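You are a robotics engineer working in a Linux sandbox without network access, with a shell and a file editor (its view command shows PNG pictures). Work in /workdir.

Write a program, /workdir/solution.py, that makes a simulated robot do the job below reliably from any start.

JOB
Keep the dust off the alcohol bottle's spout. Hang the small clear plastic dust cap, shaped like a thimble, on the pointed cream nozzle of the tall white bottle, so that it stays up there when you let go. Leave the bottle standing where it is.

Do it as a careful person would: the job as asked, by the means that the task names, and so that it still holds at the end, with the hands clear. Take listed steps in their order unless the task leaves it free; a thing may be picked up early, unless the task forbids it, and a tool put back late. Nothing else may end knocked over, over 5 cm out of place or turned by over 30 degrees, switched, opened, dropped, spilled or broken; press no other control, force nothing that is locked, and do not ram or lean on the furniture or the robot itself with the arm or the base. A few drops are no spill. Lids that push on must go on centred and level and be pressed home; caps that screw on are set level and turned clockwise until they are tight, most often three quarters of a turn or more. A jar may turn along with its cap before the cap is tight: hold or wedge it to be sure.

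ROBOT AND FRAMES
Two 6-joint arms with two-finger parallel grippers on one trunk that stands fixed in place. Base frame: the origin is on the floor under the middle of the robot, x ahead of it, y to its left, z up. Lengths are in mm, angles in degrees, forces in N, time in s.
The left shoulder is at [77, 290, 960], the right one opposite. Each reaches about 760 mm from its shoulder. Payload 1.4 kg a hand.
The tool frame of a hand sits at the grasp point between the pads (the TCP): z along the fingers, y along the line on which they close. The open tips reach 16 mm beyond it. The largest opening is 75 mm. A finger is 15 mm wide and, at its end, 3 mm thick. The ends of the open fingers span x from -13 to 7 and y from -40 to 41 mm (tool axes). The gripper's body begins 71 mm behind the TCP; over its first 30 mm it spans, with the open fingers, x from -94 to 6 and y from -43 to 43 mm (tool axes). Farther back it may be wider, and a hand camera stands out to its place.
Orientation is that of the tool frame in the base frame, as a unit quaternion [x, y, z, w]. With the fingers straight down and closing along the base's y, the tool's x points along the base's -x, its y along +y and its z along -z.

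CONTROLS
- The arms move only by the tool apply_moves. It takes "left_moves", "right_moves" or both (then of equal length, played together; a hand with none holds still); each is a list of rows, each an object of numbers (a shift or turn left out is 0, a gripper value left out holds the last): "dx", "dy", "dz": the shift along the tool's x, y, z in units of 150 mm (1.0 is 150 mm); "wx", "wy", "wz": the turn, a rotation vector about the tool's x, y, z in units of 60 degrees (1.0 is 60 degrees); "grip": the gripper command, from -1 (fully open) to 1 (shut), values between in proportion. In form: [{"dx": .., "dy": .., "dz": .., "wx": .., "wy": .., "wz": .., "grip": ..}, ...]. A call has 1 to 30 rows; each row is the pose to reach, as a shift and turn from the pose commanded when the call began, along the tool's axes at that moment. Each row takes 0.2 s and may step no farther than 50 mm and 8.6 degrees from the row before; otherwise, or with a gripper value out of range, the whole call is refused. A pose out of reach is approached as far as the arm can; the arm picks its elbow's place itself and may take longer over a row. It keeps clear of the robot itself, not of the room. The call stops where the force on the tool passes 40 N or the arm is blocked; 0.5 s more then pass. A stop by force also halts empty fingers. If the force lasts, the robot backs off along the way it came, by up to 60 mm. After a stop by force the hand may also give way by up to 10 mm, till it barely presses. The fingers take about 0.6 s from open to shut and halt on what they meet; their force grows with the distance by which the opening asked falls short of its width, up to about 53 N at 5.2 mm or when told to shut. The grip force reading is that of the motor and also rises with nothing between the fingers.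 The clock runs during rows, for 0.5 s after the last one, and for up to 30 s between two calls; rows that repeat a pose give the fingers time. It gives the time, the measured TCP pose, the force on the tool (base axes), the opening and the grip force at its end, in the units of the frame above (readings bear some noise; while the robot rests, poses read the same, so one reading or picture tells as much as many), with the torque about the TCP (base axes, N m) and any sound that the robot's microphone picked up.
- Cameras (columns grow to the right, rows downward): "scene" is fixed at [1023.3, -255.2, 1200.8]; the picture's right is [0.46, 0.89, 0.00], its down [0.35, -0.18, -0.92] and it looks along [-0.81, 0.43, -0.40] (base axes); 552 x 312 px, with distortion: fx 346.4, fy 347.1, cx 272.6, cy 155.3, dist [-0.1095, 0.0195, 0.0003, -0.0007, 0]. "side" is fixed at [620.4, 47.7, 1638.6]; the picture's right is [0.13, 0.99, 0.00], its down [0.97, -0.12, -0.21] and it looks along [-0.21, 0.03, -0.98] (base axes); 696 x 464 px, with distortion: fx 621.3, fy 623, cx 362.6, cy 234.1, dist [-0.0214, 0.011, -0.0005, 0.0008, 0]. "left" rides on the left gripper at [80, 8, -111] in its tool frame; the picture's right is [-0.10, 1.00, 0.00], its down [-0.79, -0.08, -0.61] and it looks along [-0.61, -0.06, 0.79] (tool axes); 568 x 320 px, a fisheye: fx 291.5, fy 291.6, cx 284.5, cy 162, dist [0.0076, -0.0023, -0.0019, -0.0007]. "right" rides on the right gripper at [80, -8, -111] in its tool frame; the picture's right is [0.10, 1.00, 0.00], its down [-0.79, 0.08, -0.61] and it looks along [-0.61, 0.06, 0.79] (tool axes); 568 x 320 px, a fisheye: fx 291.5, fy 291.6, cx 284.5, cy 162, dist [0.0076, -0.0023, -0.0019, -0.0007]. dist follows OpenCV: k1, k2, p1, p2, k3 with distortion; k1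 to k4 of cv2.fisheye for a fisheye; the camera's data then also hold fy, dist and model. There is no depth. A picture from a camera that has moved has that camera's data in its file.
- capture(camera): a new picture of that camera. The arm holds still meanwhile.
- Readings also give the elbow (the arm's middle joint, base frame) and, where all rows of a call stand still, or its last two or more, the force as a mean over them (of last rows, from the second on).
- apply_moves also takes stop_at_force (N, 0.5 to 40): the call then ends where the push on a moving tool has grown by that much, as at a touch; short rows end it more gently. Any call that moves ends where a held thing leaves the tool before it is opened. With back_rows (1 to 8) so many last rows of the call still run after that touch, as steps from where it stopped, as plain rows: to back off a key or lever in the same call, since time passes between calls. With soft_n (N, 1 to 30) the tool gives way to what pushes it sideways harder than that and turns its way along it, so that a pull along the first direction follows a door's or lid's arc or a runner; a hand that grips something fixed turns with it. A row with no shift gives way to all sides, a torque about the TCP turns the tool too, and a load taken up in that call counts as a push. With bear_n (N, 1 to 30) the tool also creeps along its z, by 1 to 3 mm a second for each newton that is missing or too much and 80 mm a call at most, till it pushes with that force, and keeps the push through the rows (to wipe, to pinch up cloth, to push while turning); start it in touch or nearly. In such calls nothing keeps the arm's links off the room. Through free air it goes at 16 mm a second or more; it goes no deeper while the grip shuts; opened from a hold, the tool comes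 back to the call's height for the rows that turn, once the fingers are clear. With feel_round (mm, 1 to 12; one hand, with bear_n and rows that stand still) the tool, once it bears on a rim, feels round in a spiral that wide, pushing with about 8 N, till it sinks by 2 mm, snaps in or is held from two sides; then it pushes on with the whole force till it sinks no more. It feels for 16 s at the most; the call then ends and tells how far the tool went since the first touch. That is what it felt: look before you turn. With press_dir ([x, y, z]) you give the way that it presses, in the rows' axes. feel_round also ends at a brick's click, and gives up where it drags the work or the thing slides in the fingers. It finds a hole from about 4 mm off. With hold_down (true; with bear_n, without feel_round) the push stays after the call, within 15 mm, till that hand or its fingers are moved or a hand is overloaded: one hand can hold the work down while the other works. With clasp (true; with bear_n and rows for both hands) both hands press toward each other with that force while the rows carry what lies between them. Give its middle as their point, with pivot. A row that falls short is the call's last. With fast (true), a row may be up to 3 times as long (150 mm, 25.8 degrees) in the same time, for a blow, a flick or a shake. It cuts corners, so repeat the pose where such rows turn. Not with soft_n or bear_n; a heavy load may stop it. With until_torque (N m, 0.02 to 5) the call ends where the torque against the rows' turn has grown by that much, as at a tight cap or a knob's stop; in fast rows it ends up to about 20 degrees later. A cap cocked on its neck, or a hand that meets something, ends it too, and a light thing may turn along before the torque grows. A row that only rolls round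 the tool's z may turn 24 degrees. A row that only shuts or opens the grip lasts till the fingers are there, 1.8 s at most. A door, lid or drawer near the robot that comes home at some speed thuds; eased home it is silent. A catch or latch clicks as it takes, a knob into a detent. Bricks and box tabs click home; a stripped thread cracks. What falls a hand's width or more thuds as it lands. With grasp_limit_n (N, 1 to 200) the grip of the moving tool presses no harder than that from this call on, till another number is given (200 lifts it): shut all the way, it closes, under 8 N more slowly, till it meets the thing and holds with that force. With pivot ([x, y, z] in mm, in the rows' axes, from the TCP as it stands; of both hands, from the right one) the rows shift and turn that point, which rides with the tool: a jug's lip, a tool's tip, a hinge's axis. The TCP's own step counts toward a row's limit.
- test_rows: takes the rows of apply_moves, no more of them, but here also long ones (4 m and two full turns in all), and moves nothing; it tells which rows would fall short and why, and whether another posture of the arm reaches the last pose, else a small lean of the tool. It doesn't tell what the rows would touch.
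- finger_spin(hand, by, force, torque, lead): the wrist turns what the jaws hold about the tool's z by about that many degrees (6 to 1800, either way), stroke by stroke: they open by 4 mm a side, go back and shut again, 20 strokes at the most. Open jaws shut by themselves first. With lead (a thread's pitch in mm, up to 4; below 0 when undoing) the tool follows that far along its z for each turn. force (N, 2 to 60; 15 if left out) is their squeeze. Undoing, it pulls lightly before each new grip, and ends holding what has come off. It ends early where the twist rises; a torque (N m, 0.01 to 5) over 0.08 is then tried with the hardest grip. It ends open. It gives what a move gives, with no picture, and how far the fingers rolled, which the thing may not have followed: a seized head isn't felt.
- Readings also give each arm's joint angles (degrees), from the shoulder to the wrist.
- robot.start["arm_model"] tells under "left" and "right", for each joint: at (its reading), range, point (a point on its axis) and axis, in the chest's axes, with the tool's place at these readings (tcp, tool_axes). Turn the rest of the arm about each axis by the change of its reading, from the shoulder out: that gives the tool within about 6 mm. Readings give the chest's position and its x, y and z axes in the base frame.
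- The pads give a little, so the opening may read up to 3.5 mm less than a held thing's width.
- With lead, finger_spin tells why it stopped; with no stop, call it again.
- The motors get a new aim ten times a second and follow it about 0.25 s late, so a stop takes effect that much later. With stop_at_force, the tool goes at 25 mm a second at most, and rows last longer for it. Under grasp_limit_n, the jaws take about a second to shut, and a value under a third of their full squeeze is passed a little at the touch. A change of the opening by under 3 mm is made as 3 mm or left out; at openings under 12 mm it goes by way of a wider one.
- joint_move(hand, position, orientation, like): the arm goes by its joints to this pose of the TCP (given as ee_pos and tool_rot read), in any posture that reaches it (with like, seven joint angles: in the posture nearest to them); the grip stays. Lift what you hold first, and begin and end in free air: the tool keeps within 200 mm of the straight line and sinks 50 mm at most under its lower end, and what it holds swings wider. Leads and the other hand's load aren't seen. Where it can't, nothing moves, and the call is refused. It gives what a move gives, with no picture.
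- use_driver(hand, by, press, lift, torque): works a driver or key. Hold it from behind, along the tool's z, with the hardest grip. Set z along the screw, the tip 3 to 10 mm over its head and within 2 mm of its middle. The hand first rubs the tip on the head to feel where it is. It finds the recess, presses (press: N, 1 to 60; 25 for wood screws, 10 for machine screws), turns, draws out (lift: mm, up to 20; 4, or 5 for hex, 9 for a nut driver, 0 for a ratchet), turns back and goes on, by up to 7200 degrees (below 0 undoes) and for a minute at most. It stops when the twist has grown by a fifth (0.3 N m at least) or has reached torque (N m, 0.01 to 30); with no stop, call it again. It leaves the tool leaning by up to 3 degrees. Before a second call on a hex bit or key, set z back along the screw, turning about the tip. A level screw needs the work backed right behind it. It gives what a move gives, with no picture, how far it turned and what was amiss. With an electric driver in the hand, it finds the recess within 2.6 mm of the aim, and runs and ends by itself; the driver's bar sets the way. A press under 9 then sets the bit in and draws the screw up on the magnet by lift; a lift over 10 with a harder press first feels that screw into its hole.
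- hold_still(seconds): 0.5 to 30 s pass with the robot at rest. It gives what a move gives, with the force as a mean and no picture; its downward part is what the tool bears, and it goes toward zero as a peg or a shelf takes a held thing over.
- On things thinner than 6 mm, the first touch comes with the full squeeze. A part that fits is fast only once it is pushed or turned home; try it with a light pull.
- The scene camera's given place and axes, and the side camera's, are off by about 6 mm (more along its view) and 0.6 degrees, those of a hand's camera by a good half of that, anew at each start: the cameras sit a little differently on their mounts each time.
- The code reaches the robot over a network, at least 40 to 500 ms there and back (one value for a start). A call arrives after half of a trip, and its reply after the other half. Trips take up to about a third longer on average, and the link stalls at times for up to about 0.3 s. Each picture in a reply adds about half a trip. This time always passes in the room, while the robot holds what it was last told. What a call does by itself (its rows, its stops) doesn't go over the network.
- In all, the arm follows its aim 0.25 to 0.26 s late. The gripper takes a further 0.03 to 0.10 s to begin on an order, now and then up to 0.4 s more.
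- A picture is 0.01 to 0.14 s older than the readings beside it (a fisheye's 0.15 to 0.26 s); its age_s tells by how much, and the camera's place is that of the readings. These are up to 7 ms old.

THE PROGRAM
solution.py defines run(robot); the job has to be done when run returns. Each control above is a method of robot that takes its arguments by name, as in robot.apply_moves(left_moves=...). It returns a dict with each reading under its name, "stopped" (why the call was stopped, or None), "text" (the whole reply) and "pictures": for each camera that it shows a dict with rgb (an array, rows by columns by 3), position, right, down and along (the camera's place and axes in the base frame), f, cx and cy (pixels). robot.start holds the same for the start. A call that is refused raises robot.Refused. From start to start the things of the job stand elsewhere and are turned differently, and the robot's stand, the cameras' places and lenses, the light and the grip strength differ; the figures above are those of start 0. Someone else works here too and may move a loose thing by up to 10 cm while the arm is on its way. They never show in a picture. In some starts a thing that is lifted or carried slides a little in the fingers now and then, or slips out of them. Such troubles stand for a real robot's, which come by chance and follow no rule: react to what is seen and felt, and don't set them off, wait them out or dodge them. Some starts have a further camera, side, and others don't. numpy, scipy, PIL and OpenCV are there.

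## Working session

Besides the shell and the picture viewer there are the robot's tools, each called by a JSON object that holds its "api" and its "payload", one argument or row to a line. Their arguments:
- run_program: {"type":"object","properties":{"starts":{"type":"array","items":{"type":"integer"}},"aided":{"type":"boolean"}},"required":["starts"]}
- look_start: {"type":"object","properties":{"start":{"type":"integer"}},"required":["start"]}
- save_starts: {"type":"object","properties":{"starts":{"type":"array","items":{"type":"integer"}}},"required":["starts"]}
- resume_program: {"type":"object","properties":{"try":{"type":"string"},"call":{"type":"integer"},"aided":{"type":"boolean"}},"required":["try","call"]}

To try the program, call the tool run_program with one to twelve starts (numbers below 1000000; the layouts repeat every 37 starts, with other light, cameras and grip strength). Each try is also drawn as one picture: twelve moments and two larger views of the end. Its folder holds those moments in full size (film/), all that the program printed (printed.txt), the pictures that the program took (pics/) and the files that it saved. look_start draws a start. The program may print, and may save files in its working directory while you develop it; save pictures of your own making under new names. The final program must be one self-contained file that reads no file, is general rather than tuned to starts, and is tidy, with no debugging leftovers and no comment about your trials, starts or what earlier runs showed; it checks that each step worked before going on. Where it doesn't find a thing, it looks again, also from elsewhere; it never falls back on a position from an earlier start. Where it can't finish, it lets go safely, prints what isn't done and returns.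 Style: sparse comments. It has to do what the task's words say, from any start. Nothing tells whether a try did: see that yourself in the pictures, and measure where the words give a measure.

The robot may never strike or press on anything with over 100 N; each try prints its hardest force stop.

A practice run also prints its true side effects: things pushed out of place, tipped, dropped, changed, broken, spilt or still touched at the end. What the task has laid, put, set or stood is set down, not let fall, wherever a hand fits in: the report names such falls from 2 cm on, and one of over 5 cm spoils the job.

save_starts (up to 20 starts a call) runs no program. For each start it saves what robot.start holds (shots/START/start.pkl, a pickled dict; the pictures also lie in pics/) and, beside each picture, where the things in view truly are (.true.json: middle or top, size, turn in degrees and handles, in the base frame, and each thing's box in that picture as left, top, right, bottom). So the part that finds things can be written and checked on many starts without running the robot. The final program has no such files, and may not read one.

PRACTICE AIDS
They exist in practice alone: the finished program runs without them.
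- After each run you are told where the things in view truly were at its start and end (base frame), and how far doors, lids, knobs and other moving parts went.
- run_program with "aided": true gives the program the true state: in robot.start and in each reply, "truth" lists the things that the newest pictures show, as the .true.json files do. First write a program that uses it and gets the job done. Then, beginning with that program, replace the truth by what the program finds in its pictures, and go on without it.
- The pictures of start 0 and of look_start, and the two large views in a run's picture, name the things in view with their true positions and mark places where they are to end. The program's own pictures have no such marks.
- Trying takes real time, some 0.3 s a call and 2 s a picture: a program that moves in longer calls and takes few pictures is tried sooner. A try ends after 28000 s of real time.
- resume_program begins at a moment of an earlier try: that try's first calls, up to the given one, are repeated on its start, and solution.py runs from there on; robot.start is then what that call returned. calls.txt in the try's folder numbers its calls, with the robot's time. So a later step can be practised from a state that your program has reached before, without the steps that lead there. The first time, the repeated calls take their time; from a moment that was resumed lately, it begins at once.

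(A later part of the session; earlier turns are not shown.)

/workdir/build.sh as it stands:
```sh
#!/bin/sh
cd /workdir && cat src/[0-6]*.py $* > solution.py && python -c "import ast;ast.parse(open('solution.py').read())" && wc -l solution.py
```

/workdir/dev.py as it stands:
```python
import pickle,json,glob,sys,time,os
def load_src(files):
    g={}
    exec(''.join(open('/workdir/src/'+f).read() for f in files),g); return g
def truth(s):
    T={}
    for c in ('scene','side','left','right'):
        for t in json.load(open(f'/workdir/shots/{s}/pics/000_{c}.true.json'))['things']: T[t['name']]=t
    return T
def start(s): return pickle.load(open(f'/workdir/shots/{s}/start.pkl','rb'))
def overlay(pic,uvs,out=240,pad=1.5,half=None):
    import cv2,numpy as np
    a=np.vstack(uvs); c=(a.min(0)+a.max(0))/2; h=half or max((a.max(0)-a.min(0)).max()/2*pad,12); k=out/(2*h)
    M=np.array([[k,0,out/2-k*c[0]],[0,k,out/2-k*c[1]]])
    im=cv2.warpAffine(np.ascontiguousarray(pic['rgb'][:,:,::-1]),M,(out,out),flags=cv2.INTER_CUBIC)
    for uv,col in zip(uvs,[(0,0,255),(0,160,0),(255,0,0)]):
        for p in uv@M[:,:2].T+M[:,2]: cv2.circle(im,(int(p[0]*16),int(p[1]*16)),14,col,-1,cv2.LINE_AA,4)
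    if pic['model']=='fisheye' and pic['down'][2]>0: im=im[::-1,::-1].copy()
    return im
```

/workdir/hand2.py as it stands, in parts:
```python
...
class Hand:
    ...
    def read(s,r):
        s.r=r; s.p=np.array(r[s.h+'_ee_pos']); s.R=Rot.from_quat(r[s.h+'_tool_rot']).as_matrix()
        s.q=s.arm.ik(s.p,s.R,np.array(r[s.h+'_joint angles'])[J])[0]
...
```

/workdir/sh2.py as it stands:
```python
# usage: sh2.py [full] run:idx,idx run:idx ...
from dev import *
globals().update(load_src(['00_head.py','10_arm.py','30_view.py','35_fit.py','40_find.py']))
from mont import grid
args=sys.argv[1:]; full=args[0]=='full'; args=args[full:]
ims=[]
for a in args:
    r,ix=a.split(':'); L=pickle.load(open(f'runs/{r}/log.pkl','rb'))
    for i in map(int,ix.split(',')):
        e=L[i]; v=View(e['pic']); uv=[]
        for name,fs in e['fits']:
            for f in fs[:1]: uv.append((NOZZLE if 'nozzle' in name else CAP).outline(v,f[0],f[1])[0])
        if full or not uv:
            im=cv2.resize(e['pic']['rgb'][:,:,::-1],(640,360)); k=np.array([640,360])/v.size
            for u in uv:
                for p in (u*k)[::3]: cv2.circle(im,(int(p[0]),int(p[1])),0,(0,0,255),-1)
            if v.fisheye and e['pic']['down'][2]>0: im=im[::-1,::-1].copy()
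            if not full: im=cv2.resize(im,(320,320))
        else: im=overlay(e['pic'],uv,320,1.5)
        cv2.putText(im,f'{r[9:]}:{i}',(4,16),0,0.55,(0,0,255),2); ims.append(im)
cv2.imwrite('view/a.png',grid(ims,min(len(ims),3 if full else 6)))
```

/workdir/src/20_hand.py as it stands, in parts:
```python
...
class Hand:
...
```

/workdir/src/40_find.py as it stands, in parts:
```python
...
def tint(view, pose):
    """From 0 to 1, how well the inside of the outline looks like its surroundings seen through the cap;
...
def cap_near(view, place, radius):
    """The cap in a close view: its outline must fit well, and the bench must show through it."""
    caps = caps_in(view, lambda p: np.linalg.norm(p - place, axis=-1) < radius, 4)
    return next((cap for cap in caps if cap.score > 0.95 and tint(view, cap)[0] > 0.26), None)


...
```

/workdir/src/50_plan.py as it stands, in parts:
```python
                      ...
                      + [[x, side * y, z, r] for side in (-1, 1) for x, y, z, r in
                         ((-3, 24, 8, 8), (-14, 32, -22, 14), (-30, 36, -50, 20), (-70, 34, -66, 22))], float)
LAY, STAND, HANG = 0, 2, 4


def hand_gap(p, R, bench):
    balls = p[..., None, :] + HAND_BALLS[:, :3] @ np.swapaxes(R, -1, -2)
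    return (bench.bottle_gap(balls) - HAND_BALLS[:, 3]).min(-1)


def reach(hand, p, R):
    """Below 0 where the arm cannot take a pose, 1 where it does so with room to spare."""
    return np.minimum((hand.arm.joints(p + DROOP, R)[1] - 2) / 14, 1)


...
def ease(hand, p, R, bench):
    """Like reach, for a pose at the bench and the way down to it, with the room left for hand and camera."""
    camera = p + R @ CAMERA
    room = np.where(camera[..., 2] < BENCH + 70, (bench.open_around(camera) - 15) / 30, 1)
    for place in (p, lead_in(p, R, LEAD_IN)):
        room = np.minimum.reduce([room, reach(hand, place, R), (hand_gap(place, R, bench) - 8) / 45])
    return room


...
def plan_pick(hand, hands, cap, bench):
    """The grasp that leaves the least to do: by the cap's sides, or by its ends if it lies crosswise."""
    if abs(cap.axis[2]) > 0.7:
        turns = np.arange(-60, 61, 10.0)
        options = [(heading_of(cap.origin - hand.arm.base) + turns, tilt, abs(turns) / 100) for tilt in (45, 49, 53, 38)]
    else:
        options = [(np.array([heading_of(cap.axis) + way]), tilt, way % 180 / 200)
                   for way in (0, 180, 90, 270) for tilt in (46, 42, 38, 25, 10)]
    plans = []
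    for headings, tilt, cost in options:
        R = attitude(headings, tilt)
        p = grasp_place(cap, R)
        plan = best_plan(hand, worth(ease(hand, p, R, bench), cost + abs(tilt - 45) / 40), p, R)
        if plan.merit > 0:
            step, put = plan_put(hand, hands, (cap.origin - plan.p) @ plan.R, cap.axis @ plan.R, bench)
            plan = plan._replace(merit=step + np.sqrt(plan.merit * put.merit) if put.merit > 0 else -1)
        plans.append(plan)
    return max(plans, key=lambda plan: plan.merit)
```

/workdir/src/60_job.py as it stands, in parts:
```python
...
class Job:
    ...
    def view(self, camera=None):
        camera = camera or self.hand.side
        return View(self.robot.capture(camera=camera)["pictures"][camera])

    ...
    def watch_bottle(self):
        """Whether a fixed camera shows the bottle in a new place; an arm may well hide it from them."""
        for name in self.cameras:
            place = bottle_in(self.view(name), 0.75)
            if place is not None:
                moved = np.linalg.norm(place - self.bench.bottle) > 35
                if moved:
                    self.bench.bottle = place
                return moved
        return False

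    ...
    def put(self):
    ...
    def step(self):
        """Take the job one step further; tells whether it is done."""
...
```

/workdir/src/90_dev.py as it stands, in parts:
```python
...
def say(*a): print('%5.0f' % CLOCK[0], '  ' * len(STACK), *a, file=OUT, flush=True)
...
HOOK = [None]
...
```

```bash
cd /workdir; export OMP_NUM_THREADS=1; python - <<'E'
s=open('src/40_find.py').read()
s=s.replace("tint(view, cap)[0] > 0.26","tint(view, cap)[0] > 0.3"); open('src/40_find.py','w').write(s)
s=open('src/50_plan.py').read()
s=s.replace("""                         ((-3, 24, 8, 8), (-14, 32, -22, 14), (-30, 36, -50, 20), (-70, 34, -66, 22))], float)""",
"""                         ((-3, 24, 8, 8), (-14, 32, -22, 14), (-30, 36, -50, 20), (-70, 34, -66, 22),
                          (-8, 30, -82, 21))], float)""")
s=s.replace("(hand_gap(place, R, bench) - 8) / 45","(hand_gap(place, R, bench) - 18) / 40")
open('src/50_plan.py','w').write(s)
s=open('src/60_job.py').read()
s=s.replace("""                if moved:
                    self.bench.bottle = place
""","""                self.bench.bottle = place if moved else (place + self.bench.bottle) / 2
""")
open('src/60_job.py','w').write(s)
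E
cat t_plan.py; (python t_plan.py start scene side | tail -5) & python t_plan.py moved scene side | tail -15; wait
```

```text
from dev import *
globals().update(load_src(['00_head.py','10_arm.py','20_hand.py','30_view.py','35_fit.py','40_find.py','50_plan.py']))
from mont import grid
np.set_printoptions(precision=0,suppress=True,linewidth=200)
class Rb: pass
ht=lambda R:(round(heading_of(R[:,1])-90+360*(heading_of(R[:,1])<-90)),round(np.degrees(np.arctan2(-R[2,0],-R[2,2]))))
mode=sys.argv[1]; rng=np.random.default_rng(0); ims=[]; cnt={}
for s in range(0,37):
    rb=Rb(); rb.start=start(s); T=truth(s); hands=[Hand(rb,x) for x in('right','left')]
    B=Bench(); B.bottle=np.r_[T['alcohol bottle cap']['centre'][:2],862.]; cap0=Pose(np.array(T['clear dust cap']['centre'],float),level(0.),1)
    for c in sys.argv[2:]: B.survey(View(rb.start['pictures'][c]))
    B.add(np.linalg.norm(FLOOR_PLAN-cap0.origin,axis=-1)<42)
    if s<8: ims.append(cv2.resize(np.uint8(np.dstack([B.mat*200,B.bare*200,(B.open_width==0)*255]))[::-1,::-1],None,fx=3,fy=3,interpolation=0))
    for k in range(1 if mode=='start' else 3):
        cap=cap0
        while mode!='start':
            cap=Pose(cap0.origin+level(rng.uniform(0,360))*rng.uniform(30,100 if mode=='moved' else 250),level(rng.uniform(0,360)),1)
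            if B.open_around(cap.origin)>20 and B.bottle_gap(cap.origin)>20 and cap.origin[0]>cap0.origin[0]-120: break
        o=f'{s} cap {cap.origin[:2]} {heading_of(cap.axis):.0f} bot {B.bottle[:2]}'; seq=''
        for it in range(6):
            pk=max((plan_pick(h,hands,cap,B) for h in hands),key=lambda p:p.merit)
            c,a=(cap.origin-pk.p)@pk.R,cap.axis@pk.R
            step,put=plan_put(pk.hand,hands,c,a,B)
            o+=f' | {pk.hand.side[0]} {pk.merit:.2f} {ht(pk.R)}'
            if put.merit<0 or pk.merit<0: o+=' FAIL'; seq+='X'; break
            o+=f' >{step} {put.merit:.2f} {ht(put.R)}'; seq+='L S H'[step]
            if step==HANG: break
            cap=resting(Pose(put.p+put.R@c,put.R@a,1)); o+=f' {cap.origin[:2]}'
        cnt[seq]=cnt.get(seq,0)+1
        if seq not in('SH','LSH') and cnt[seq]<9: print(o[:150])
print(cnt); cv2.imwrite('view/a.png',grid(ims,4))
{'SH': 37}
1 cap [628.  11.] -165 bot [579.  52.] | r -10.81 (15, 46) FAIL
1 cap [569. -13.] 10 bot [579.  52.] | r -10.26 (10, 46) FAIL
1 cap [642. -16.] -127 bot [579.  52.] | r 0.03 (53, 46) >0 0.01 (98, 46) [540. -85.] | r 0.70 (7, 46) >0 0.78 (38, 42) [ 540. -100.] | r 2.87 (-53, 4
4 cap [593.  21.] 21 bot [523.  31.] | l -10.60 (-69, 38) FAIL
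21 cap [599.  57.] 81 bot [601. 130.] | l -10.49 (-9, 25) FAIL
32 cap [620.  70.] 59 bot [579.  92.] | r -10.96 (59, 46) FAIL
{'SH': 48, 'LSH': 57, 'X': 5, 'LLSH': 1}
```

```bash
cd /workdir; export OMP_NUM_THREADS=1; python - <<'E'
s=open('src/50_plan.py').read()
s=s.replace("""        room = np.minimum.reduce([room, reach(hand, place, R), (hand_gap(place, R, bench) - 18) / 40])
""","""        gap = hand_gap(place, R, bench)
        room = np.minimum.reduce([room, reach(hand, place, R), np.maximum((gap - 18) / 40, TIGHT * (gap - 6) / 12)])
""")
s=s.replace("LAY, STAND, HANG = 0, 2, 4\n","TIGHT = 0.02  # options with no more merit than this are a last resort\nLAY, STAND, HANG = 0, 2, 4\n")
s=s.replace("""            plan = plan._replace(merit=step + np.sqrt(plan.merit * put.merit) if put.merit > 0 else -1)
""","""            merit = np.sqrt(plan.merit * put.merit) + step * (plan.merit > TIGHT) if put.merit > 0 else -1
            plan = plan._replace(merit=merit)
""")
open('src/50_plan.py','w').write(s)
E
python t_plan.py moved scene side | tail -15; ./build.sh src/90_dev.py; cat summ.py
```

```text
1 cap [628.  11.] -165 bot [579.  52.] | r -10.03 (15, 46) FAIL
1 cap [642. -16.] -127 bot [579.  52.] | r 0.03 (53, 46) >0 0.01 (98, 46) [540. -85.] | r 0.70 (7, 46) >0 0.78 (38, 42) [ 540. -100.] | r 2.87 (-53, 4
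4 cap [593.  21.] 21 bot [523.  31.] | l -10.02 (-69, 38) FAIL
21 cap [599.  57.] 81 bot [601. 130.] | l -10.01 (-9, 25) FAIL
32 cap [620.  70.] 59 bot [579.  92.] | l -10.10 (-31, 38) FAIL
{'SH': 49, 'LSH': 57, 'X': 4, 'LLSH': 1}
1056 solution.py
import sys,glob,re
for d in sorted(glob.glob(f'runs/{sys.argv[1]}_*'),key=lambda s:int(s.split('start')[1])):
    try: L=open(d+'/trace.txt').read().split('\n')
    except Exception: print(d,'no trace'); continue
    steps=''.join({'find_cap':'F','inspect':'i','pick':'P','set_down':'S','hang':'H','is_hung':'V','recover':'!'}.get(l.split()[1],'') for l in L if len(l.split())>1 and '=' not in l)
    tr=[l.strip()[:150] for l in L if 'TROUBLE' in l or '!!' in l or 'Error' in l]
    print(d[5:],steps,L[-2][:5],*tr,sep=' | ')
```

{"api": "run_program", "payload": {
  "starts": [400,401,402,403,404,405]
}}

```text
start 400: the program ran to its end; ended at 121 s after 60 calls; force stops 0; side effects: none; picture: runs/016_start400/film.png
truly, at the start (base frame, mm): clear dust cap middle [537.0, -70.0, 761.0], turned -90.0 degrees; alcohol bottle cap middle [604.0, 128.0, 868.0], turned 152.0 degrees; stencil case middle [462.0, 200.0, 754.0], turned -90.0 degrees; plastic pry pick middle [495.0, 200.0, 753.0], turned -90.0 degrees; grey screwdriver middle [479.0, 293.0, 761.0], turned 125.0 degrees; flux syringe cap middle [479.0, 260.0, 762.0], turned 118.0 degrees; earpiece speaker middle [504.0, 248.0, 754.0], turned -89.0 degrees; flux syringe middle [512.0, 278.0, 762.0], turned 118.0 degrees; alcohol bottle middle [604.0, 128.0, 806.0], turned 152.0 degrees; phone battery middle [567.0, 220.0, 760.0], turned -91.0 degrees; used wick piece middle [501.0, 336.0, 753.0], turned -90.0 degrees; opened phone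 middle [579.0, 218.0, 757.0], turned -91.0 degrees; toothbrush middle [475.0, 367.0, 758.0], turned 129.0 degrees
truly, at the end (base frame, mm): clear dust cap middle [604.0, 128.0, 879.0], turned -154.0 degrees; alcohol bottle cap middle [604.0, 128.0, 868.0], turned 152.0 degrees; grey screwdriver middle [479.0, 293.0, 761.0], turned 125.0 degrees; toothbrush middle [475.0, 367.0, 758.0], turned 129.0 degrees; flux syringe cap middle [479.0, 260.0, 762.0], turned 118.0 degrees; used wick piece middle [501.0, 336.0, 753.0], turned -90.0 degrees; soldering iron middle [421.0, 555.0, 764.0], turned 180.0 degrees; flux syringe middle [512.0, 278.0, 762.0], turned 118.0 degrees; stencil case middle [462.0, 200.0, 754.0], turned -90.0 degrees; phone main board middle [495.0, 512.0, 773.0], turned -64.0 degrees; earpiece speaker middle [504.0, 248.0, 754.0], turned -89.0 degrees; crumpled tissue middle [550.0, 390.0, 760.0]; board holder middle [510.0, 523.0, 769.0], turned -64.0 degrees; steel spatula middle [558.0, 357.0, 755.0], turned 128.0 degrees; plastic pry pick middle [495.0, 200.0, 753.0], turned -90.0 degrees; holder jaw middle [522.0, 529.0, 771.0], slid to -0.1 (shut -3.0, open 8.0)
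truly, parts that move: ring light thumbscrew turns from 0 (shut) to 360 (open) degrees: -0 at the start, -0 to -0 on the way, -0 at the end; zoom knob turns from 0 (shut) to 270 (open) degrees: 0 at the start, 0 to 0 on the way, 0 at the end; plate temperature dial turns from 0 (shut) to 270 (open) degrees: 0 at the start, 0 to 0 on the way, 0 at the end; preheating plate switch turns from 0 (shut) to 44 (open) degrees: -0 at the start, -0 to -0 on the way, -0 at the end; tweezers arm turns from 0 (shut) to 3 (open) degrees: -0 at the start, -0 to -0 on the way, -0 at the end; holder jaw slides from -3 (shut) to 8 (open) mm: -0.1 at the start, -0.1 to -0.1 on the way, -0.1 at the end
The cap hangs on the nozzle.

start 401: the program ran to its end; ended at 116 s after 61 calls; force stops 0; side effects: none; picture: runs/016_start401/film.png
truly, at the start (base frame, mm): clear dust cap middle [537.0, -70.0, 761.0], turned -90.0 degrees; alcohol bottle cap middle [583.0, 97.0, 868.0], turned 59.0 degrees; stencil case middle [462.0, 200.0, 754.0], turned -90.0 degrees; plastic pry pick middle [495.0, 200.0, 753.0], turned -90.0 degrees; flux syringe cap middle [479.0, 260.0, 762.0], turned 118.0 degrees; grey screwdriver middle [479.0, 293.0, 761.0], turned 125.0 degrees; earpiece speaker middle [504.0, 248.0, 754.0], turned -89.0 degrees; alcohol bottle middle [583.0, 97.0, 806.0], turned 59.0 degrees; flux syringe middle [512.0, 278.0, 762.0], turned 118.0 degrees; phone battery middle [567.0, 220.0, 760.0], turned -91.0 degrees; used wick piece middle [501.0, 336.0, 753.0], turned -90.0 degrees; opened phone middle [579.0, 218.0, 757.0], turned -91.0 degrees; toothbrush middle [475.0, 367.0, 758.0], turned 129.0 degrees; flex cable middle [583.0, 289.0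, 755.0], turned -90.0 degrees; charging board middle [577.0, 314.0, 754.0], turned -90.0 degrees; steel spatula middle [558.0, 357.0, 755.0], turned 128.0 degrees
truly, at the end (base frame, mm): clear dust cap middle [583.0, 97.0, 879.0], turned -174.0 degrees; alcohol bottle cap middle [583.0, 97.0, 868.0], turned 59.0 degrees; toothbrush middle [475.0, 367.0, 758.0], turned 129.0 degrees; grey screwdriver middle [479.0, 293.0, 761.0], turned 125.0 degrees; flux syringe cap middle [479.0, 260.0, 762.0], turned 118.0 degrees; used wick piece middle [501.0, 336.0, 753.0], turned -90.0 degrees; soldering iron middle [421.0, 555.0, 764.0], turned 180.0 degrees; flux syringe middle [512.0, 278.0, 762.0], turned 118.0 degrees; phone main board middle [495.0, 512.0, 773.0], turned -64.0 degrees; stencil case middle [462.0, 200.0, 754.0], turned -90.0 degrees; earpiece speaker middle [504.0, 248.0, 754.0], turned -89.0 degrees; crumpled tissue middle [550.0, 390.0, 760.0]; board holder middle [510.0, 523.0, 769.0], turned -64.0 degrees; steel spatula middle [558.0, 357.0, 755.0], turned 128.0 degrees; plastic pry pick middle [495.0, 200.0, 753.0], turned -90.0 degrees; holder jaw middle [522.0, 529.0, 771.0], slid to -0.1 (shut -3.0, open 8.0)
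truly, parts that move: ring light thumbscrew turns from 0 (shut) to 360 (open) degrees: -0 at the start, -0 to -0 on the way, -0 at the end; plate temperature dial turns from 0 (shut) to 270 (open) degrees: 0 at the start, 0 to 0 on the way, 0 at the end; preheating plate switch turns from 0 (shut) to 44 (open) degrees: -0 at the start, -0 to -0 on the way, -0 at the end; tweezers arm turns from 0 (shut) to 3 (open) degrees: -0 at the start, -0 to -0 on the way, -0 at the end; holder jaw slides from -3 (shut) to 8 (open) mm: -0.1 at the start, -0.1 to -0.1 on the way, -0.1 at the end
The cap hangs on the nozzle.

start 402: the program ran to its end; ended at 115 s after 59 calls; force stops 0; side effects: none; picture: runs/016_start402/film.png
truly, at the start (base frame, mm): clear dust cap middle [587.0, -20.0, 761.0], turned -90.0 degrees; alcohol bottle cap middle [579.0, 92.0, 868.0], turned 56.0 degrees; alcohol bottle middle [579.0, 92.0, 806.0], turned 56.0 degrees; stencil case middle [512.0, 250.0, 754.0], turned -90.0 degrees; plastic pry pick middle [545.0, 250.0, 753.0], turned -90.0 degrees; grey screwdriver middle [529.0, 343.0, 761.0], turned 125.0 degrees; flux syringe cap middle [529.0, 310.0, 762.0], turned 118.0 degrees; earpiece speaker middle [554.0, 298.0, 754.0], turned -89.0 degrees
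truly, at the end (base frame, mm): clear dust cap middle [579.0, 92.0, 879.0], turned -164.0 degrees; alcohol bottle cap middle [579.0, 92.0, 868.0], turned 56.0 degrees; grey screwdriver middle [529.0, 343.0, 761.0], turned 125.0 degrees; toothbrush middle [525.0, 417.0, 758.0], turned 129.0 degrees; flux syringe cap middle [529.0, 310.0, 762.0], turned 118.0 degrees; stencil case middle [512.0, 250.0, 754.0], turned -90.0 degrees; used wick piece middle [551.0, 386.0, 753.0], turned -90.0 degrees; flux syringe middle [562.0, 328.0, 762.0], turned 118.0 degrees; earpiece speaker middle [554.0, 298.0, 754.0], turned -89.0 degrees; plastic pry pick middle [545.0, 250.0, 753.0], turned -90.0 degrees; soldering iron middle [471.0, 605.0, 764.0], turned 180.0 degrees; phone main board middle [545.0, 562.0, 773.0], turned -64.0 degrees; crumpled tissue middle [600.0, 440.0, 760.0]; steel spatula middle [608.0, 407.0, 755.0], turned 128.0 degrees; soldering iron cord middle [491.0, 495.0, 687.0]; board holder middle [560.0, 573.0, 769.0], turned -64.0 degrees
truly, parts that move: plate temperature dial turns from 0 (shut) to 270 (open) degrees: 0 at the start, 0 to 0 on the way, 0 at the end; preheating plate switch turns from 0 (shut) to 44 (open) degrees: -0 at the start, -0 to -0 on the way, -0 at the end; tweezers arm turns from 0 (shut) to 3 (open) degrees: -0 at the start, -0 to -0 on the way, -0 at the end
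The cap hangs on the nozzle.

start 403: the program ran to its end; ended at 291 s after 124 calls; force stops 0; side effects: none; picture: runs/016_start403/film.png
truly, at the start (base frame, mm): clear dust cap middle [587.0, -70.0, 761.0], turned -90.0 degrees; alcohol bottle cap middle [650.0, 124.0, 868.0], turned -64.0 degrees; stencil case middle [512.0, 200.0, 754.0], turned -90.0 degrees; grey screwdriver middle [528.0, 293.0, 761.0], turned 125.0 degrees; flux syringe cap middle [529.0, 260.0, 762.0], turned 118.0 degrees; plastic pry pick middle [545.0, 200.0, 753.0], turned -90.0 degrees; earpiece speaker middle [554.0, 248.0, 754.0], turned -89.0 degrees; flux syringe middle [562.0, 278.0, 762.0], turned 118.0 degrees; toothbrush middle [525.0, 367.0, 758.0], turned 129.0 degrees; used wick piece middle [551.0, 336.0, 753.0], turned -90.0 degrees; phone battery middle [617.0, 220.0, 760.0], turned -91.0 degrees; alcohol bottle middle [650.0, 124.0, 806.0], turned -64.0 degrees; opened phone middle [629.0, 218.0, 757.0], turned -91.0 degrees; flex cable middle [633.0, 289.0, 755.0], turned -90.0 degrees; steel spatula middle [608.0, 357.0, 755.0], turned 128.0 degrees; charging board middle [627.0, 314.0, 754.0], turned -90.0 degrees
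truly, at the end (base frame, mm): clear dust cap middle [650.0, 124.0, 879.0], turned 115.0 degrees; alcohol bottle cap middle [650.0, 124.0, 868.0], turned -64.0 degrees; grey screwdriver middle [528.0, 293.0, 761.0], turned 125.0 degrees; toothbrush middle [525.0, 367.0, 758.0], turned 129.0 degrees; flux syringe cap middle [529.0, 260.0, 762.0], turned 118.0 degrees; soldering iron middle [471.0, 555.0, 764.0], turned 180.0 degrees; used wick piece middle [551.0, 336.0, 753.0], turned -90.0 degrees; stencil case middle [512.0, 200.0, 754.0], turned -90.0 degrees; flux syringe middle [562.0, 278.0, 762.0], turned 118.0 degrees; phone main board middle [545.0, 512.0, 773.0], turned -64.0 degrees; earpiece speaker middle [554.0, 248.0, 754.0], turned -89.0 degrees; board holder middle [560.0, 523.0, 769.0], turned -64.0 degrees; soldering iron cord middle [491.0, 445.0, 687.0]; plastic pry pick middle [545.0, 200.0, 753.0], turned -90.0 degrees; crumpled tissue middle [600.0, 390.0, 760.0]; steel spatula middle [608.0, 357.0, 755.0], turned 128.0 degrees
truly, parts that move: ring light thumbscrew turns from 0 (shut) to 360 (open) degrees: -0 at the start, -0 to -0 on the way, -0 at the end; zoom knob turns from 0 (shut) to 270 (open) degrees: 0 at the start, 0 to 0 on the way, 0 at the end; plate temperature dial turns from 0 (shut) to 270 (open) degrees: 0 at the start, 0 to 0 on the way, 0 at the end; preheating plate switch turns from 0 (shut) to 44 (open) degrees: -0 at the start, -0 to -0 on the way, -0 at the end; tweezers arm turns from 0 (shut) to 3 (open) degrees: -0 at the start, -0 to -0 on the way, -0 at the end
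Setback: the cap is not where it was.
Setback: the cap is not where it was.
The cap hangs on the nozzle.

start 404: the program ran to its end; ended at 131 s after 70 calls; force stops 0; side effects: none; picture: runs/016_start404/film.png
truly, at the start (base frame, mm): clear dust cap middle [537.0, -20.0, 761.0], turned -90.0 degrees; alcohol bottle cap middle [565.0, 168.0, 868.0], turned -44.0 degrees; stencil case middle [462.0, 250.0, 754.0], turned -90.0 degrees; plastic pry pick middle [495.0, 250.0, 753.0], turned -90.0 degrees; alcohol bottle middle [565.0, 168.0, 806.0], turned -44.0 degrees; flux syringe cap middle [479.0, 310.0, 762.0], turned 118.0 degrees; grey screwdriver middle [479.0, 343.0, 761.0], turned 125.0 degrees; earpiece speaker middle [504.0, 298.0, 754.0], turned -89.0 degrees; flux syringe middle [512.0, 328.0, 762.0], turned 118.0 degrees; phone battery middle [567.0, 270.0, 760.0], turned -91.0 degrees; opened phone middle [579.0, 268.0, 757.0], turned -91.0 degrees; toothbrush middle [475.0, 417.0, 758.0], turned 129.0 degrees; flex cable middle [583.0, 339.0, 755.0], turned -90.0 degrees; charging board middle [577.0, 364.0, 754.0], turned -90.0 degrees; steel spatula middle [558.0, 407.0, 755.0], turned 128.0 degrees; marker pen middle [653.0, 222.0, 757.0], turned -1.0 degrees
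truly, at the end (base frame, mm): clear dust cap middle [565.0, 168.0, 879.0], turned -91.0 degrees; alcohol bottle cap middle [565.0, 168.0, 868.0], turned -44.0 degrees; grey screwdriver middle [479.0, 343.0, 761.0], turned 125.0 degrees; flux syringe cap middle [479.0, 310.0, 762.0], turned 118.0 degrees; toothbrush middle [475.0, 417.0, 758.0], turned 129.0 degrees; stencil case middle [462.0, 250.0, 754.0], turned -90.0 degrees; used wick piece middle [501.0, 386.0, 753.0], turned -90.0 degrees; flux syringe middle [512.0, 328.0, 762.0], turned 118.0 degrees; earpiece speaker middle [504.0, 298.0, 754.0], turned -89.0 degrees; plastic pry pick middle [495.0, 250.0, 753.0], turned -90.0 degrees; soldering iron middle [421.0, 605.0, 764.0], turned 180.0 degrees; steel spatula middle [558.0, 407.0, 755.0], turned 128.0 degrees; crumpled tissue middle [550.0, 440.0, 760.0]; phone main board middle [495.0, 562.0, 773.0], turned -64.0 degrees; phone battery middle [567.0, 270.0, 760.0], turned -91.0 degrees; charging board middle [577.0, 364.0, 754.0], turned -90.0 degrees
truly, parts that move: plate temperature dial turns from 0 (shut) to 270 (open) degrees: 0 at the start, 0 to 0 on the way, 0 at the end; preheating plate switch turns from 0 (shut) to 44 (open) degrees: -0 at the start, -0 to -0 on the way, -0 at the end; tweezers arm turns from 0 (shut) to 3 (open) degrees: -0 at the start, -0 to -0 on the way, -0 at the end
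The cap hangs on the nozzle.

start 405: the program ran to its end; ended at 107 s after 59 calls; force stops 0; side effects: none; picture: runs/016_start405/film.png
truly, at the start (base frame, mm): clear dust cap middle [587.0, -70.0, 761.0], turned -90.0 degrees; alcohol bottle cap middle [551.0, 107.0, 868.0], turned -20.0 degrees; alcohol bottle middle [551.0, 107.0, 806.0], turned -20.0 degrees; stencil case middle [512.0, 200.0, 754.0], turned -90.0 degrees; grey screwdriver middle [529.0, 293.0, 761.0], turned 125.0 degrees; flux syringe cap middle [529.0, 260.0, 762.0], turned 118.0 degrees; plastic pry pick middle [545.0, 200.0, 753.0], turned -90.0 degrees; earpiece speaker middle [554.0, 248.0, 754.0], turned -89.0 degrees; flux syringe middle [562.0, 278.0, 762.0], turned 118.0 degrees; toothbrush middle [525.0, 367.0, 758.0], turned 129.0 degrees; used wick piece middle [551.0, 336.0, 753.0], turned -90.0 degrees; phone battery middle [617.0, 220.0, 760.0], turned -91.0 degrees; opened phone middle [629.0, 218.0, 757.0], turned -91.0 degrees; flex cable middle [633.0, 289.0, 755.0], turned -90.0 degrees; steel spatula middle [608.0, 357.0, 755.0], turned 128.0 degrees; charging board middle [627.0, 314.0, 754.0], turned -90.0 degrees
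truly, at the end (base frame, mm): clear dust cap middle [551.0, 107.0, 879.0], turned -167.0 degrees; alcohol bottle cap middle [551.0, 107.0, 868.0], turned -20.0 degrees; grey screwdriver middle [529.0, 293.0, 761.0], turned 125.0 degrees; toothbrush middle [525.0, 367.0, 758.0], turned 129.0 degrees; soldering iron middle [471.0, 555.0, 764.0], turned 180.0 degrees; flux syringe cap middle [529.0, 260.0, 762.0], turned 118.0 degrees; used wick piece middle [551.0, 336.0, 753.0], turned -90.0 degrees; ring light thumbscrew middle [539.0, 657.0, 971.0], turned to -0.0 degrees (shut 0.0, open 360.0); stencil case middle [512.0, 200.0, 754.0], turned -90.0 degrees; zoom knob middle [522.0, 677.0, 997.0], turned to 0.0 degrees (shut 0.0, open 270.0); flux syringe middle [562.0, 278.0, 762.0], turned 118.0 degrees; phone main board middle [545.0, 512.0, 773.0], turned -64.0 degrees; earpiece speaker middle [554.0, 248.0, 754.0], turned -89.0 degrees; board holder middle [560.0, 523.0, 769.0], turned -64.0 degrees; soldering iron cord middle [491.0, 445.0, 687.0]; plastic pry pick middle [545.0, 200.0, 753.0], turned -90.0 degrees
truly, parts that move: ring light thumbscrew turns from 0 (shut) to 360 (open) degrees: -0 at the start, -0 to -0 on the way, -0 at the end; zoom knob turns from 0 (shut) to 270 (open) degrees: 0 at the start, 0 to 0 on the way, 0 at the end; plate temperature dial turns from 0 (shut) to 270 (open) degrees: 0 at the start, 0 to 0 on the way, 0 at the end; preheating plate switch turns from 0 (shut) to 44 (open) degrees: -0 at the start, -0 to -0 on the way, -0 at the end
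The cap hangs on the nozzle.
```

```bash
cd /workdir; export OMP_NUM_THREADS=1; python summ.py 016; grep -v -e bottle_in -e ' side\]' -e ' scene\]' runs/016_start403/trace.txt | cut -c1-190 | sed -n 1,70p
```

```text
016_start400 | FiPSPHV |   116
016_start401 | FiPSPHV |   111
016_start402 | FiPSPHV |   108
016_start403 | FiPSPP!FiP!FiPPPSPHV |   284 | 87    TROUBLE the cap is not where it was | 115    TROUBLE the cap is not where it was
016_start404 | FiPSPHV |   126
016_start405 | FiPSPHV |   100
    0  find_cap 
    0    caps_in = Pose([572.5 -65.4 789.7] [0.98, 0.03, 0.21] 1.63) Pose([537.2 201.  755.9] [-0.09, 0.98, 0.15] 1.04) Pose([659.5 192.7 774.7] [-0.95, 0.1, -0.3] 0.93)
    0    caps_in = Pose([593.4 -54.7 775.7] [1.0, 0.0, 0.02] 1.56) Pose([536.6 209.2 783.6] [-0.14, 0.99, -0.05] 0.83) Pose([677.9 -54.4 758.3] [0.63, -0.78, 0.03] 0.69)
    0    inspect 
   13      [3 right] [548.4, -80.4, 853.3] 48.0
   13        caps_in = Pose([589.2 -64.9 780.3] [1.0, -0.02, 0.09] 1.52) Pose([709.1 -45.7 766.4] [0.25, -0.97, -0.02] 0.56) Pose([567.7 -59.5 765.9] [-1.0, -0.07, -0.0] 0.48)
   13      cap_near = Pose([589.2 -64.9 780.3] [1.0, -0.02, 0.09] 1.52)
   13    inspect = True
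   13  pick 
   18    [6 right] [540.6, -66.6, 812.7] 48.0
   18      caps_in = Pose([585.5 -61.5 777.8] [1.0, -0.02, 0.1] 1.27) Pose([622.2 -61.  773.6] [0.96, 0.08, -0.27] 0.94) Pose([625.5 -37.2 770.8] [-0.97, -0.07, 0.21] 0.39)
   18    cap_near = Pose([585.5 -61.5 777.8] [1.0, -0.02, 0.1] 1.27)
   27      [7 right] [557.4, -60.6, 806.1] 48.0
   27    track = Pose([585.1 -63.6 777.2] [0.99, -0.01, 0.1] 0.88)
   31      [8 right] [573.8, -64.0, 784.4] 48.0
   31    track = Pose([585.2 -65.8 776.1] [0.99, -0.01, 0.1] 0.87)
   37  [9 right] [537.8, -63.8, 833.0] 20.4
   37  see_held = Pose([549.4 -67.9 824.4] [0.99, -0.01, 0.11] 0.60)
   37  set_down Plan(0.96 right [545.  -62.6 778.9] h-82 t-38)
   58  pick 
   70    [13 left] [511.9, -31.1, 837.3] 48.0
   70      caps_in = Pose([531.2 -87.4 774.4] [0.25, 0.97, -0.04] 1.75) Pose([513.5 -65.9 776.1] [-0.93, 0.37, 0.05] 0.56) Pose([545.8 -76.  770.5] [0.94, -0.21, -0.27] 0.53)
   70    cap_near = Pose([531.2 -87.4 774.4] [0.25, 0.97, -0.04] 1.75)
   70  pick 
   87    [16 right] [522.7, -136.2, 829.6] 48.2
   87      caps_in = Pose([556.5 -39.5 770.7] [-0.25, -0.91, 0.34] 1.08) Pose([547.5 -73.4 776.8] [0.0, 0.05, 1.0] 0.91) Pose([549.6 -87.2 762. ] [-0.04, -1.0, -0.05] 0.66)
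   87    TROUBLE the cap is not where it was
   87  recover 
   93  find_cap 
   98    caps_in = Pose([526.1 -78.9 789.1] [0.28, 0.96, -0.07] 1.43) Pose([536.6 200.7 758.2] [-0.08, 0.98, 0.15] 1.04) Pose([656.3 191.1 784.3] [-0.95, 0.11, -0.3] 0.93)
   98    caps_in = Pose([546.2 -67.3 776. ] [0.26, 0.97, 0.02] 1.39) Pose([538.3 209.5 784.8] [-0.14, 0.99, -0.05] 0.82) Pose([647.  -85.1 752.6] [0.53, -0.85, 0.02] 0.65)
   98    inspect 
  108      [19 right] [520.0, -89.3, 864.1] 48.2
  108        caps_in = Pose([546.2 -73.  774. ] [0.25, 0.96, 0.14] 1.57) Pose([712.  -44.  759.6] [0.24, -0.97, -0.05] 0.61) Pose([437.4 -27.1 799.8] [-1.0, 0.03, 0.01] 0.58)
  108      cap_near = Pose([546.2 -73.  774. ] [0.25, 0.96, 0.14] 1.57)
  108    inspect = True
  108  pick 
  115    [22 right] [533.6, -117.7, 815.2] 48.2
  115      caps_in = Pose([554.9 -48.4 773. ] [-0.2, -0.92, 0.34] 1.00) Pose([551.  -66.2 772.1] [-0.02, 0.06, 1.0] 0.94) Pose([ 540.2 -115.9  773.6] [-0.11, -0.99, -0.11] 0.59)
  115    TROUBLE the cap is not where it was
  115  recover 
  121  find_cap 
  126    caps_in = Pose([525.9 -78.9 789.6] [0.28, 0.96, -0.08] 1.46) Pose([536.9 200.8 757.5] [-0.09, 0.98, 0.15] 1.04) Pose([800.4 192.8 764.3] [-0.08, 0.99, 0.15] 0.87)
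  126    caps_in = Pose([545.5 -67.8 775.3] [0.26, 0.96, 0.03] 1.39) Pose([534.9 208.9 782.3] [-0.15, 0.99, -0.04] 0.82) Pose([649.7 -82.9 755.1] [-0.53, 0.85, -0.04] 0.64)
  126    inspect 
  136      [25 right] [519.5, -89.7, 863.6] 48.2
  136        caps_in = Pose([546.9 -73.1 773.1] [0.25, 0.96, 0.14] 1.48) Pose([709.7 -45.6 761.3] [0.24, -0.97, -0.04] 0.57) Pose([437.7 -27.6 799.6] [1.0, 0.0, 0.01] 0.56)
  136      cap_near = Pose([546.9 -73.1 773.1] [0.25, 0.96, 0.14] 1.48)
  136    inspect = True
  136  pick 
  142    [28 right] [533.8, -117.5, 814.4] 48.2
  142      caps_in = Pose([548.8 -74.7 774.6] [0.02, 0.31, 0.95] 1.06) Pose([554.1 -52.3 774.5] [-0.22, -0.92, 0.34] 1.00) Pose([ 536.2 -117.1  774.4] [-0.31, -0.94, -0.12] 0.55)
  142    cap_near = Pose([548.8 -74.7 774.6] [0.02, 0.31, 0.95] 1.06)
  142  pick 
  151    [31 right] [513.2, -92.7, 836.7] 48.2
  151      caps_in = Pose([538.9 -77.3 780.7] [0.24, 0.97, 0.11] 1.64) Pose([564.3 -56.2 771. ] [0.54, 0.83, -0.16] 1.12) Pose([554.7 -69.  760.8] [-0.91, 0.37, 0.16] 0.64)
  151    cap_near = Pose([538.9 -77.3 780.7] [0.24, 0.97, 0.11] 1.64)
  151  pick 
  159    [34 right] [531.7, -121.1, 829.6] 48.2
  159      caps_in = Pose([546.4 -83.1 777.1] [0.27, 0.96, 0.12] 1.36) Pose([545.7 -63.  758.5] [-0.98, 0.21, -0.05] 0.71) Pose([ 541.3 -110.1  771.6] [-0.14, -0.99, -0.05] 0.68)
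  159    cap_near = Pose([546.4 -83.1 777.1] [0.27, 0.96, 0.12] 1.36)
  165      [35 right] [539.1, -109.1, 806.2] 48.2
  165    track = Pose([543.8 -82.6 776.4] [0.26, 0.96, 0.13] 0.98)
  169      [36 right] [540.3, -93.7, 782.8] 48.2
  169    track = Pose([542.4 -81.4 775.2] [0.26, 0.96, 0.13] 0.81)
  175  [37 right] [532.5, -131.6, 830.0] 20.4
  175  see_held = Pose([ 539.3 -120.4  822.6] [0.26, 0.96, 0.13] 0.62)
  175  set_down Plan(0.97 right [ 529.6 -136.6  779.7] h-82 t-38)
  202  pick 
  215    [41 left] [499.3, -100.9, 838.3] 48.0
```

```bash
cd /workdir; export OMP_NUM_THREADS=1; python sh2.py full 016_start403:8,9,11,13,16,22; sed -n 20,34p runs/016_start403/calls.txt | tr '\n' ';'; ls runs/016_start403/film
```

```text
20 43.6 s capture;21 48.2 s apply_moves;22 50.3 s apply_moves;23 51.6 s apply_moves;24 52.9 s apply_moves;25 54.0 s apply_moves;26 55.7 s apply_moves;27 57.9 s apply_moves;28 58.1 s capture;29 64.2 s apply_moves;30 70.3 s apply_moves;31 70.5 s capture;32 71.7 s capture;33 73.0 s capture;34 81.3 s apply_moves;00_0s.png
01_18s.png
02_37s.png
03_56s.png
04_81s.png
05_98s.png
06_127s.png
07_145s.png
08_175s.png
09_209s.png
10_253s.png
11_291s.png
```

View /workdir/view/a.png

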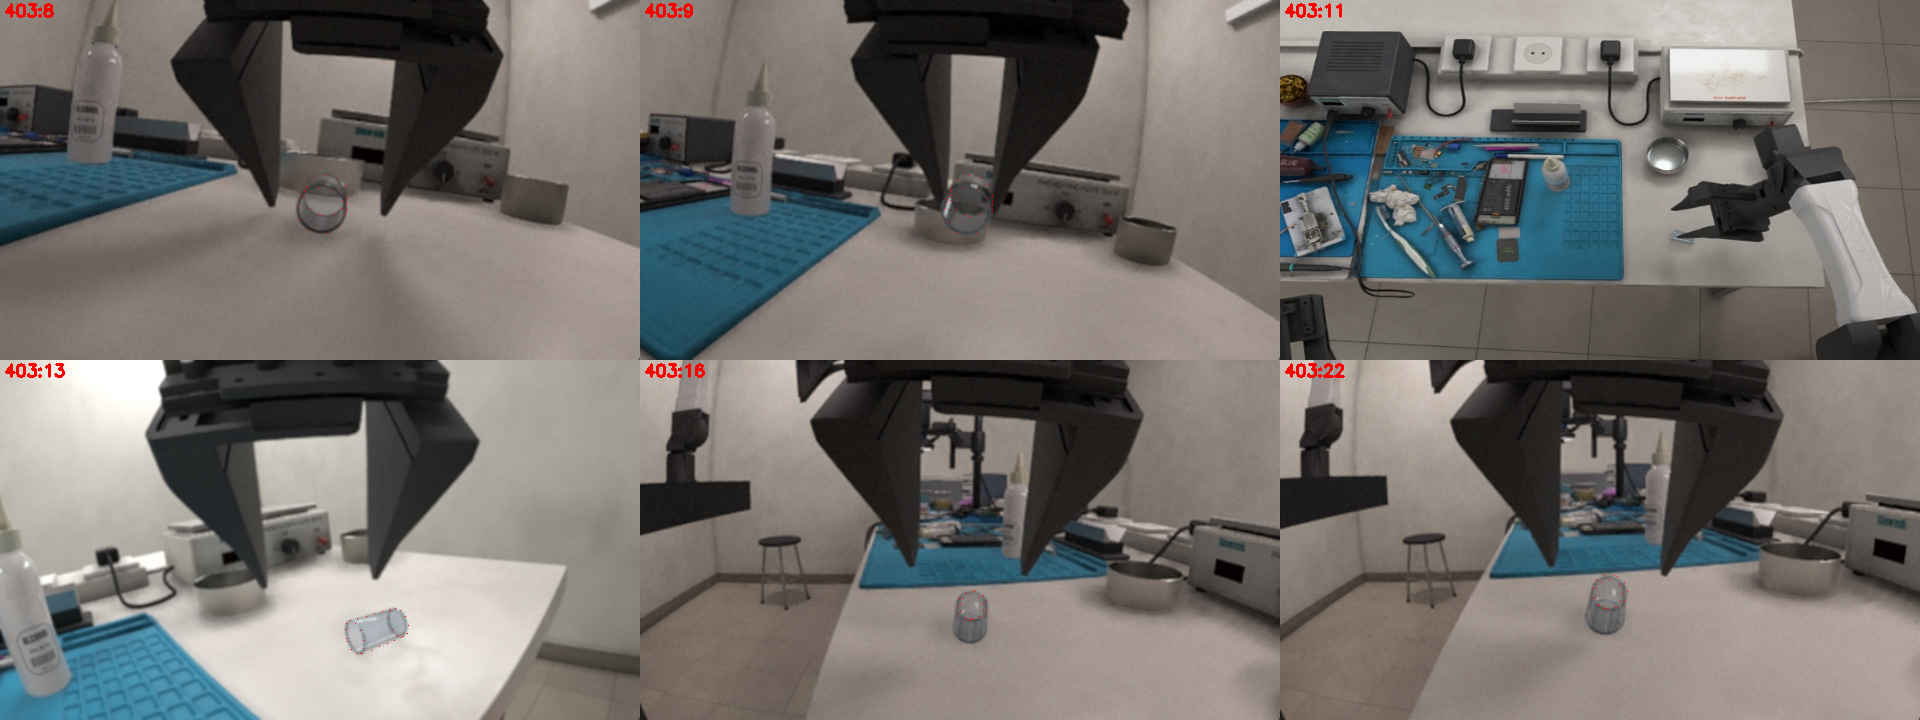

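```bash
cd /workdir; cat > src/92_probe.py <<'E'


# ---- experiment: watch the stand-up step
def probe(robot):
    job = Job(robot)
    while not job.held: job.step()
    play = Hand.play
    def watched(s, *a, **k):
        play(s, *a, **k)
        if s.p[2] < 850:
            say('aim', s.aim[0], 'at', s.p, 'tilt %.1f' % np.degrees(np.arctan2(-s.R[2, 0], -s.R[2, 2])), 'w', s.width, 'F', robot.last[s.side + '_force'])
            job.view()
    Hand.play = watched
    job.step()
HOOK[0] = probe
E
./build.sh src/90_dev.py src/92_probe.py
```

```text
1071 solution.py
```

{"api": "run_program", "payload": {
  "starts": [403,110],
  "aided": true
}}

```text
start 403: the program ran to its end; ended at 65 s after 35 calls; force stops 0; side effects: none; picture: runs/017_start403/film.png
truly, at the start (base frame, mm): clear dust cap middle [587.0, -70.0, 761.0], turned -90.0 degrees; alcohol bottle cap middle [650.0, 124.0, 868.0], turned -64.0 degrees; stencil case middle [512.0, 200.0, 754.0], turned -90.0 degrees; grey screwdriver middle [528.0, 293.0, 761.0], turned 125.0 degrees; flux syringe cap middle [529.0, 260.0, 762.0], turned 118.0 degrees; plastic pry pick middle [545.0, 200.0, 753.0], turned -90.0 degrees; earpiece speaker middle [554.0, 248.0, 754.0], turned -89.0 degrees; flux syringe middle [562.0, 278.0, 762.0], turned 118.0 degrees; toothbrush middle [525.0, 367.0, 758.0], turned 129.0 degrees; used wick piece middle [551.0, 336.0, 753.0], turned -90.0 degrees; phone battery middle [617.0, 220.0, 760.0], turned -91.0 degrees; alcohol bottle middle [650.0, 124.0, 806.0], turned -64.0 degrees; opened phone middle [629.0, 218.0, 757.0], turned -91.0 degrees; flex cable middle [633.0, 289.0, 755.0], turned -90.0 degrees; steel spatula middle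 [608.0, 357.0, 755.0], turned 128.0 degrees; charging board middle [627.0, 314.0, 754.0], turned -90.0 degrees
truly, at the end (base frame, mm): clear dust cap middle [529.0, -58.0, 767.0], turned -179.0 degrees; alcohol bottle cap middle [650.0, 124.0, 868.0], turned -64.0 degrees; steel dipping dish middle [705.0, -60.0, 764.0], turned -90.0 degrees; alcohol bottle middle [650.0, 124.0, 806.0], turned -64.0 degrees; scrap tin middle [705.0, -260.0, 768.0], turned -90.0 degrees; plate temperature dial middle [770.0, -184.0, 779.0], turned to 0.0 degrees (shut 0.0, open 270.0); scrap shield middle [717.0, -253.0, 755.0], turned 120.0 degrees; scrap shield middle [705.0, -274.0, 755.0], turned 0.0 degrees; stencil case middle [512.0, 200.0, 754.0], turned -90.0 degrees; plastic pry pick middle [545.0, 200.0, 753.0], turned -90.0 degrees; preheating plate switch middle [767.0, -240.0, 775.0], turned to -0.0 degrees (shut 0.0, open 44.0); marker pen middle [703.0, 172.0, 757.0], turned -1.0 degrees; phone battery middle [617.0, 220.0, 760.0], turned -91.0 degrees; opened phone middle [629.0, 218.0, 757.0], turned -91.0 degrees; preheating plate cord middle [831.0, 6.0, 766.0]; earpiece speaker middle [554.0, 248.0, 754.0], turned -89.0 degrees
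truly, parts that move: ring light thumbscrew turns from 0 (shut) to 360 (open) degrees: -0 at the start, -0 to -0 on the way, -0 at the end; zoom knob turns from 0 (shut) to 270 (open) degrees: 0 at the start, 0 to 0 on the way, 0 at the end; plate temperature dial turns from 0 (shut) to 270 (open) degrees: 0 at the start, 0 to 0 on the way, 0 at the end; preheating plate switch turns from 0 (shut) to 44 (open) degrees: -0 at the start, -0 to -0 on the way, -0 at the end

start 110: the program ran to its end; ended at 72 s after 37 calls; force stops 0; side effects: none; picture: runs/017_start110/film.png
truly, at the start (base frame, mm): clear dust cap middle [637.0, -70.0, 761.0], turned -90.0 degrees; alcohol bottle cap middle [673.0, 52.0, 868.0], turned 168.0 degrees; stencil case middle [562.0, 200.0, 754.0], turned -90.0 degrees; grey screwdriver middle [579.0, 293.0, 761.0], turned 125.0 degrees; plastic pry pick middle [595.0, 200.0, 753.0], turned -90.0 degrees
truly, at the end (base frame, mm): clear dust cap middle [576.0, -75.0, 767.0], turned 163.0 degrees; alcohol bottle cap middle [673.0, 52.0, 868.0], turned 168.0 degrees; alcohol bottle middle [673.0, 52.0, 806.0], turned 168.0 degrees; steel dipping dish middle [755.0, -60.0, 764.0], turned -90.0 degrees; scrap shield middle [743.0, -253.0, 755.0], turned -120.0 degrees; scrap tin middle [755.0, -260.0, 768.0], turned -90.0 degrees; scrap shield middle [767.0, -253.0, 755.0], turned 120.0 degrees; plate temperature dial middle [820.0, -184.0, 779.0], turned to 0.0 degrees (shut 0.0, open 270.0); scrap shield middle [755.0, -274.0, 755.0], turned 0.0 degrees; preheating plate switch middle [817.0, -240.0, 775.0], turned to -0.0 degrees (shut 0.0, open 44.0); stencil case middle [562.0, 200.0,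 754.0], turned -90.0 degrees; plastic pry pick middle [595.0, 200.0, 753.0], turned -90.0 degrees; marker pen middle [753.0, 172.0, 757.0], turned -1.0 degrees; preheating plate cord middle [881.0, 6.0, 766.0]; phone battery middle [667.0, 220.0, 760.0], turned -91.0 degrees; opened phone middle [679.0, 218.0, 757.0], turned -91.0 degrees
truly, parts that move: ring light thumbscrew turns from 0 (shut) to 360 (open) degrees: -0 at the start, -0 to -0 on the way, -0 at the end; zoom knob turns from 0 (shut) to 270 (open) degrees: 0 at the start, 0 to 0 on the way, 0 at the end; plate temperature dial turns from 0 (shut) to 270 (open) degrees: 0 at the start, 0 to 0 on the way, 0 at the end; preheating plate switch turns from 0 (shut) to 44 (open) degrees: -0 at the start, -0 to -0 on the way, -0 at the end
```

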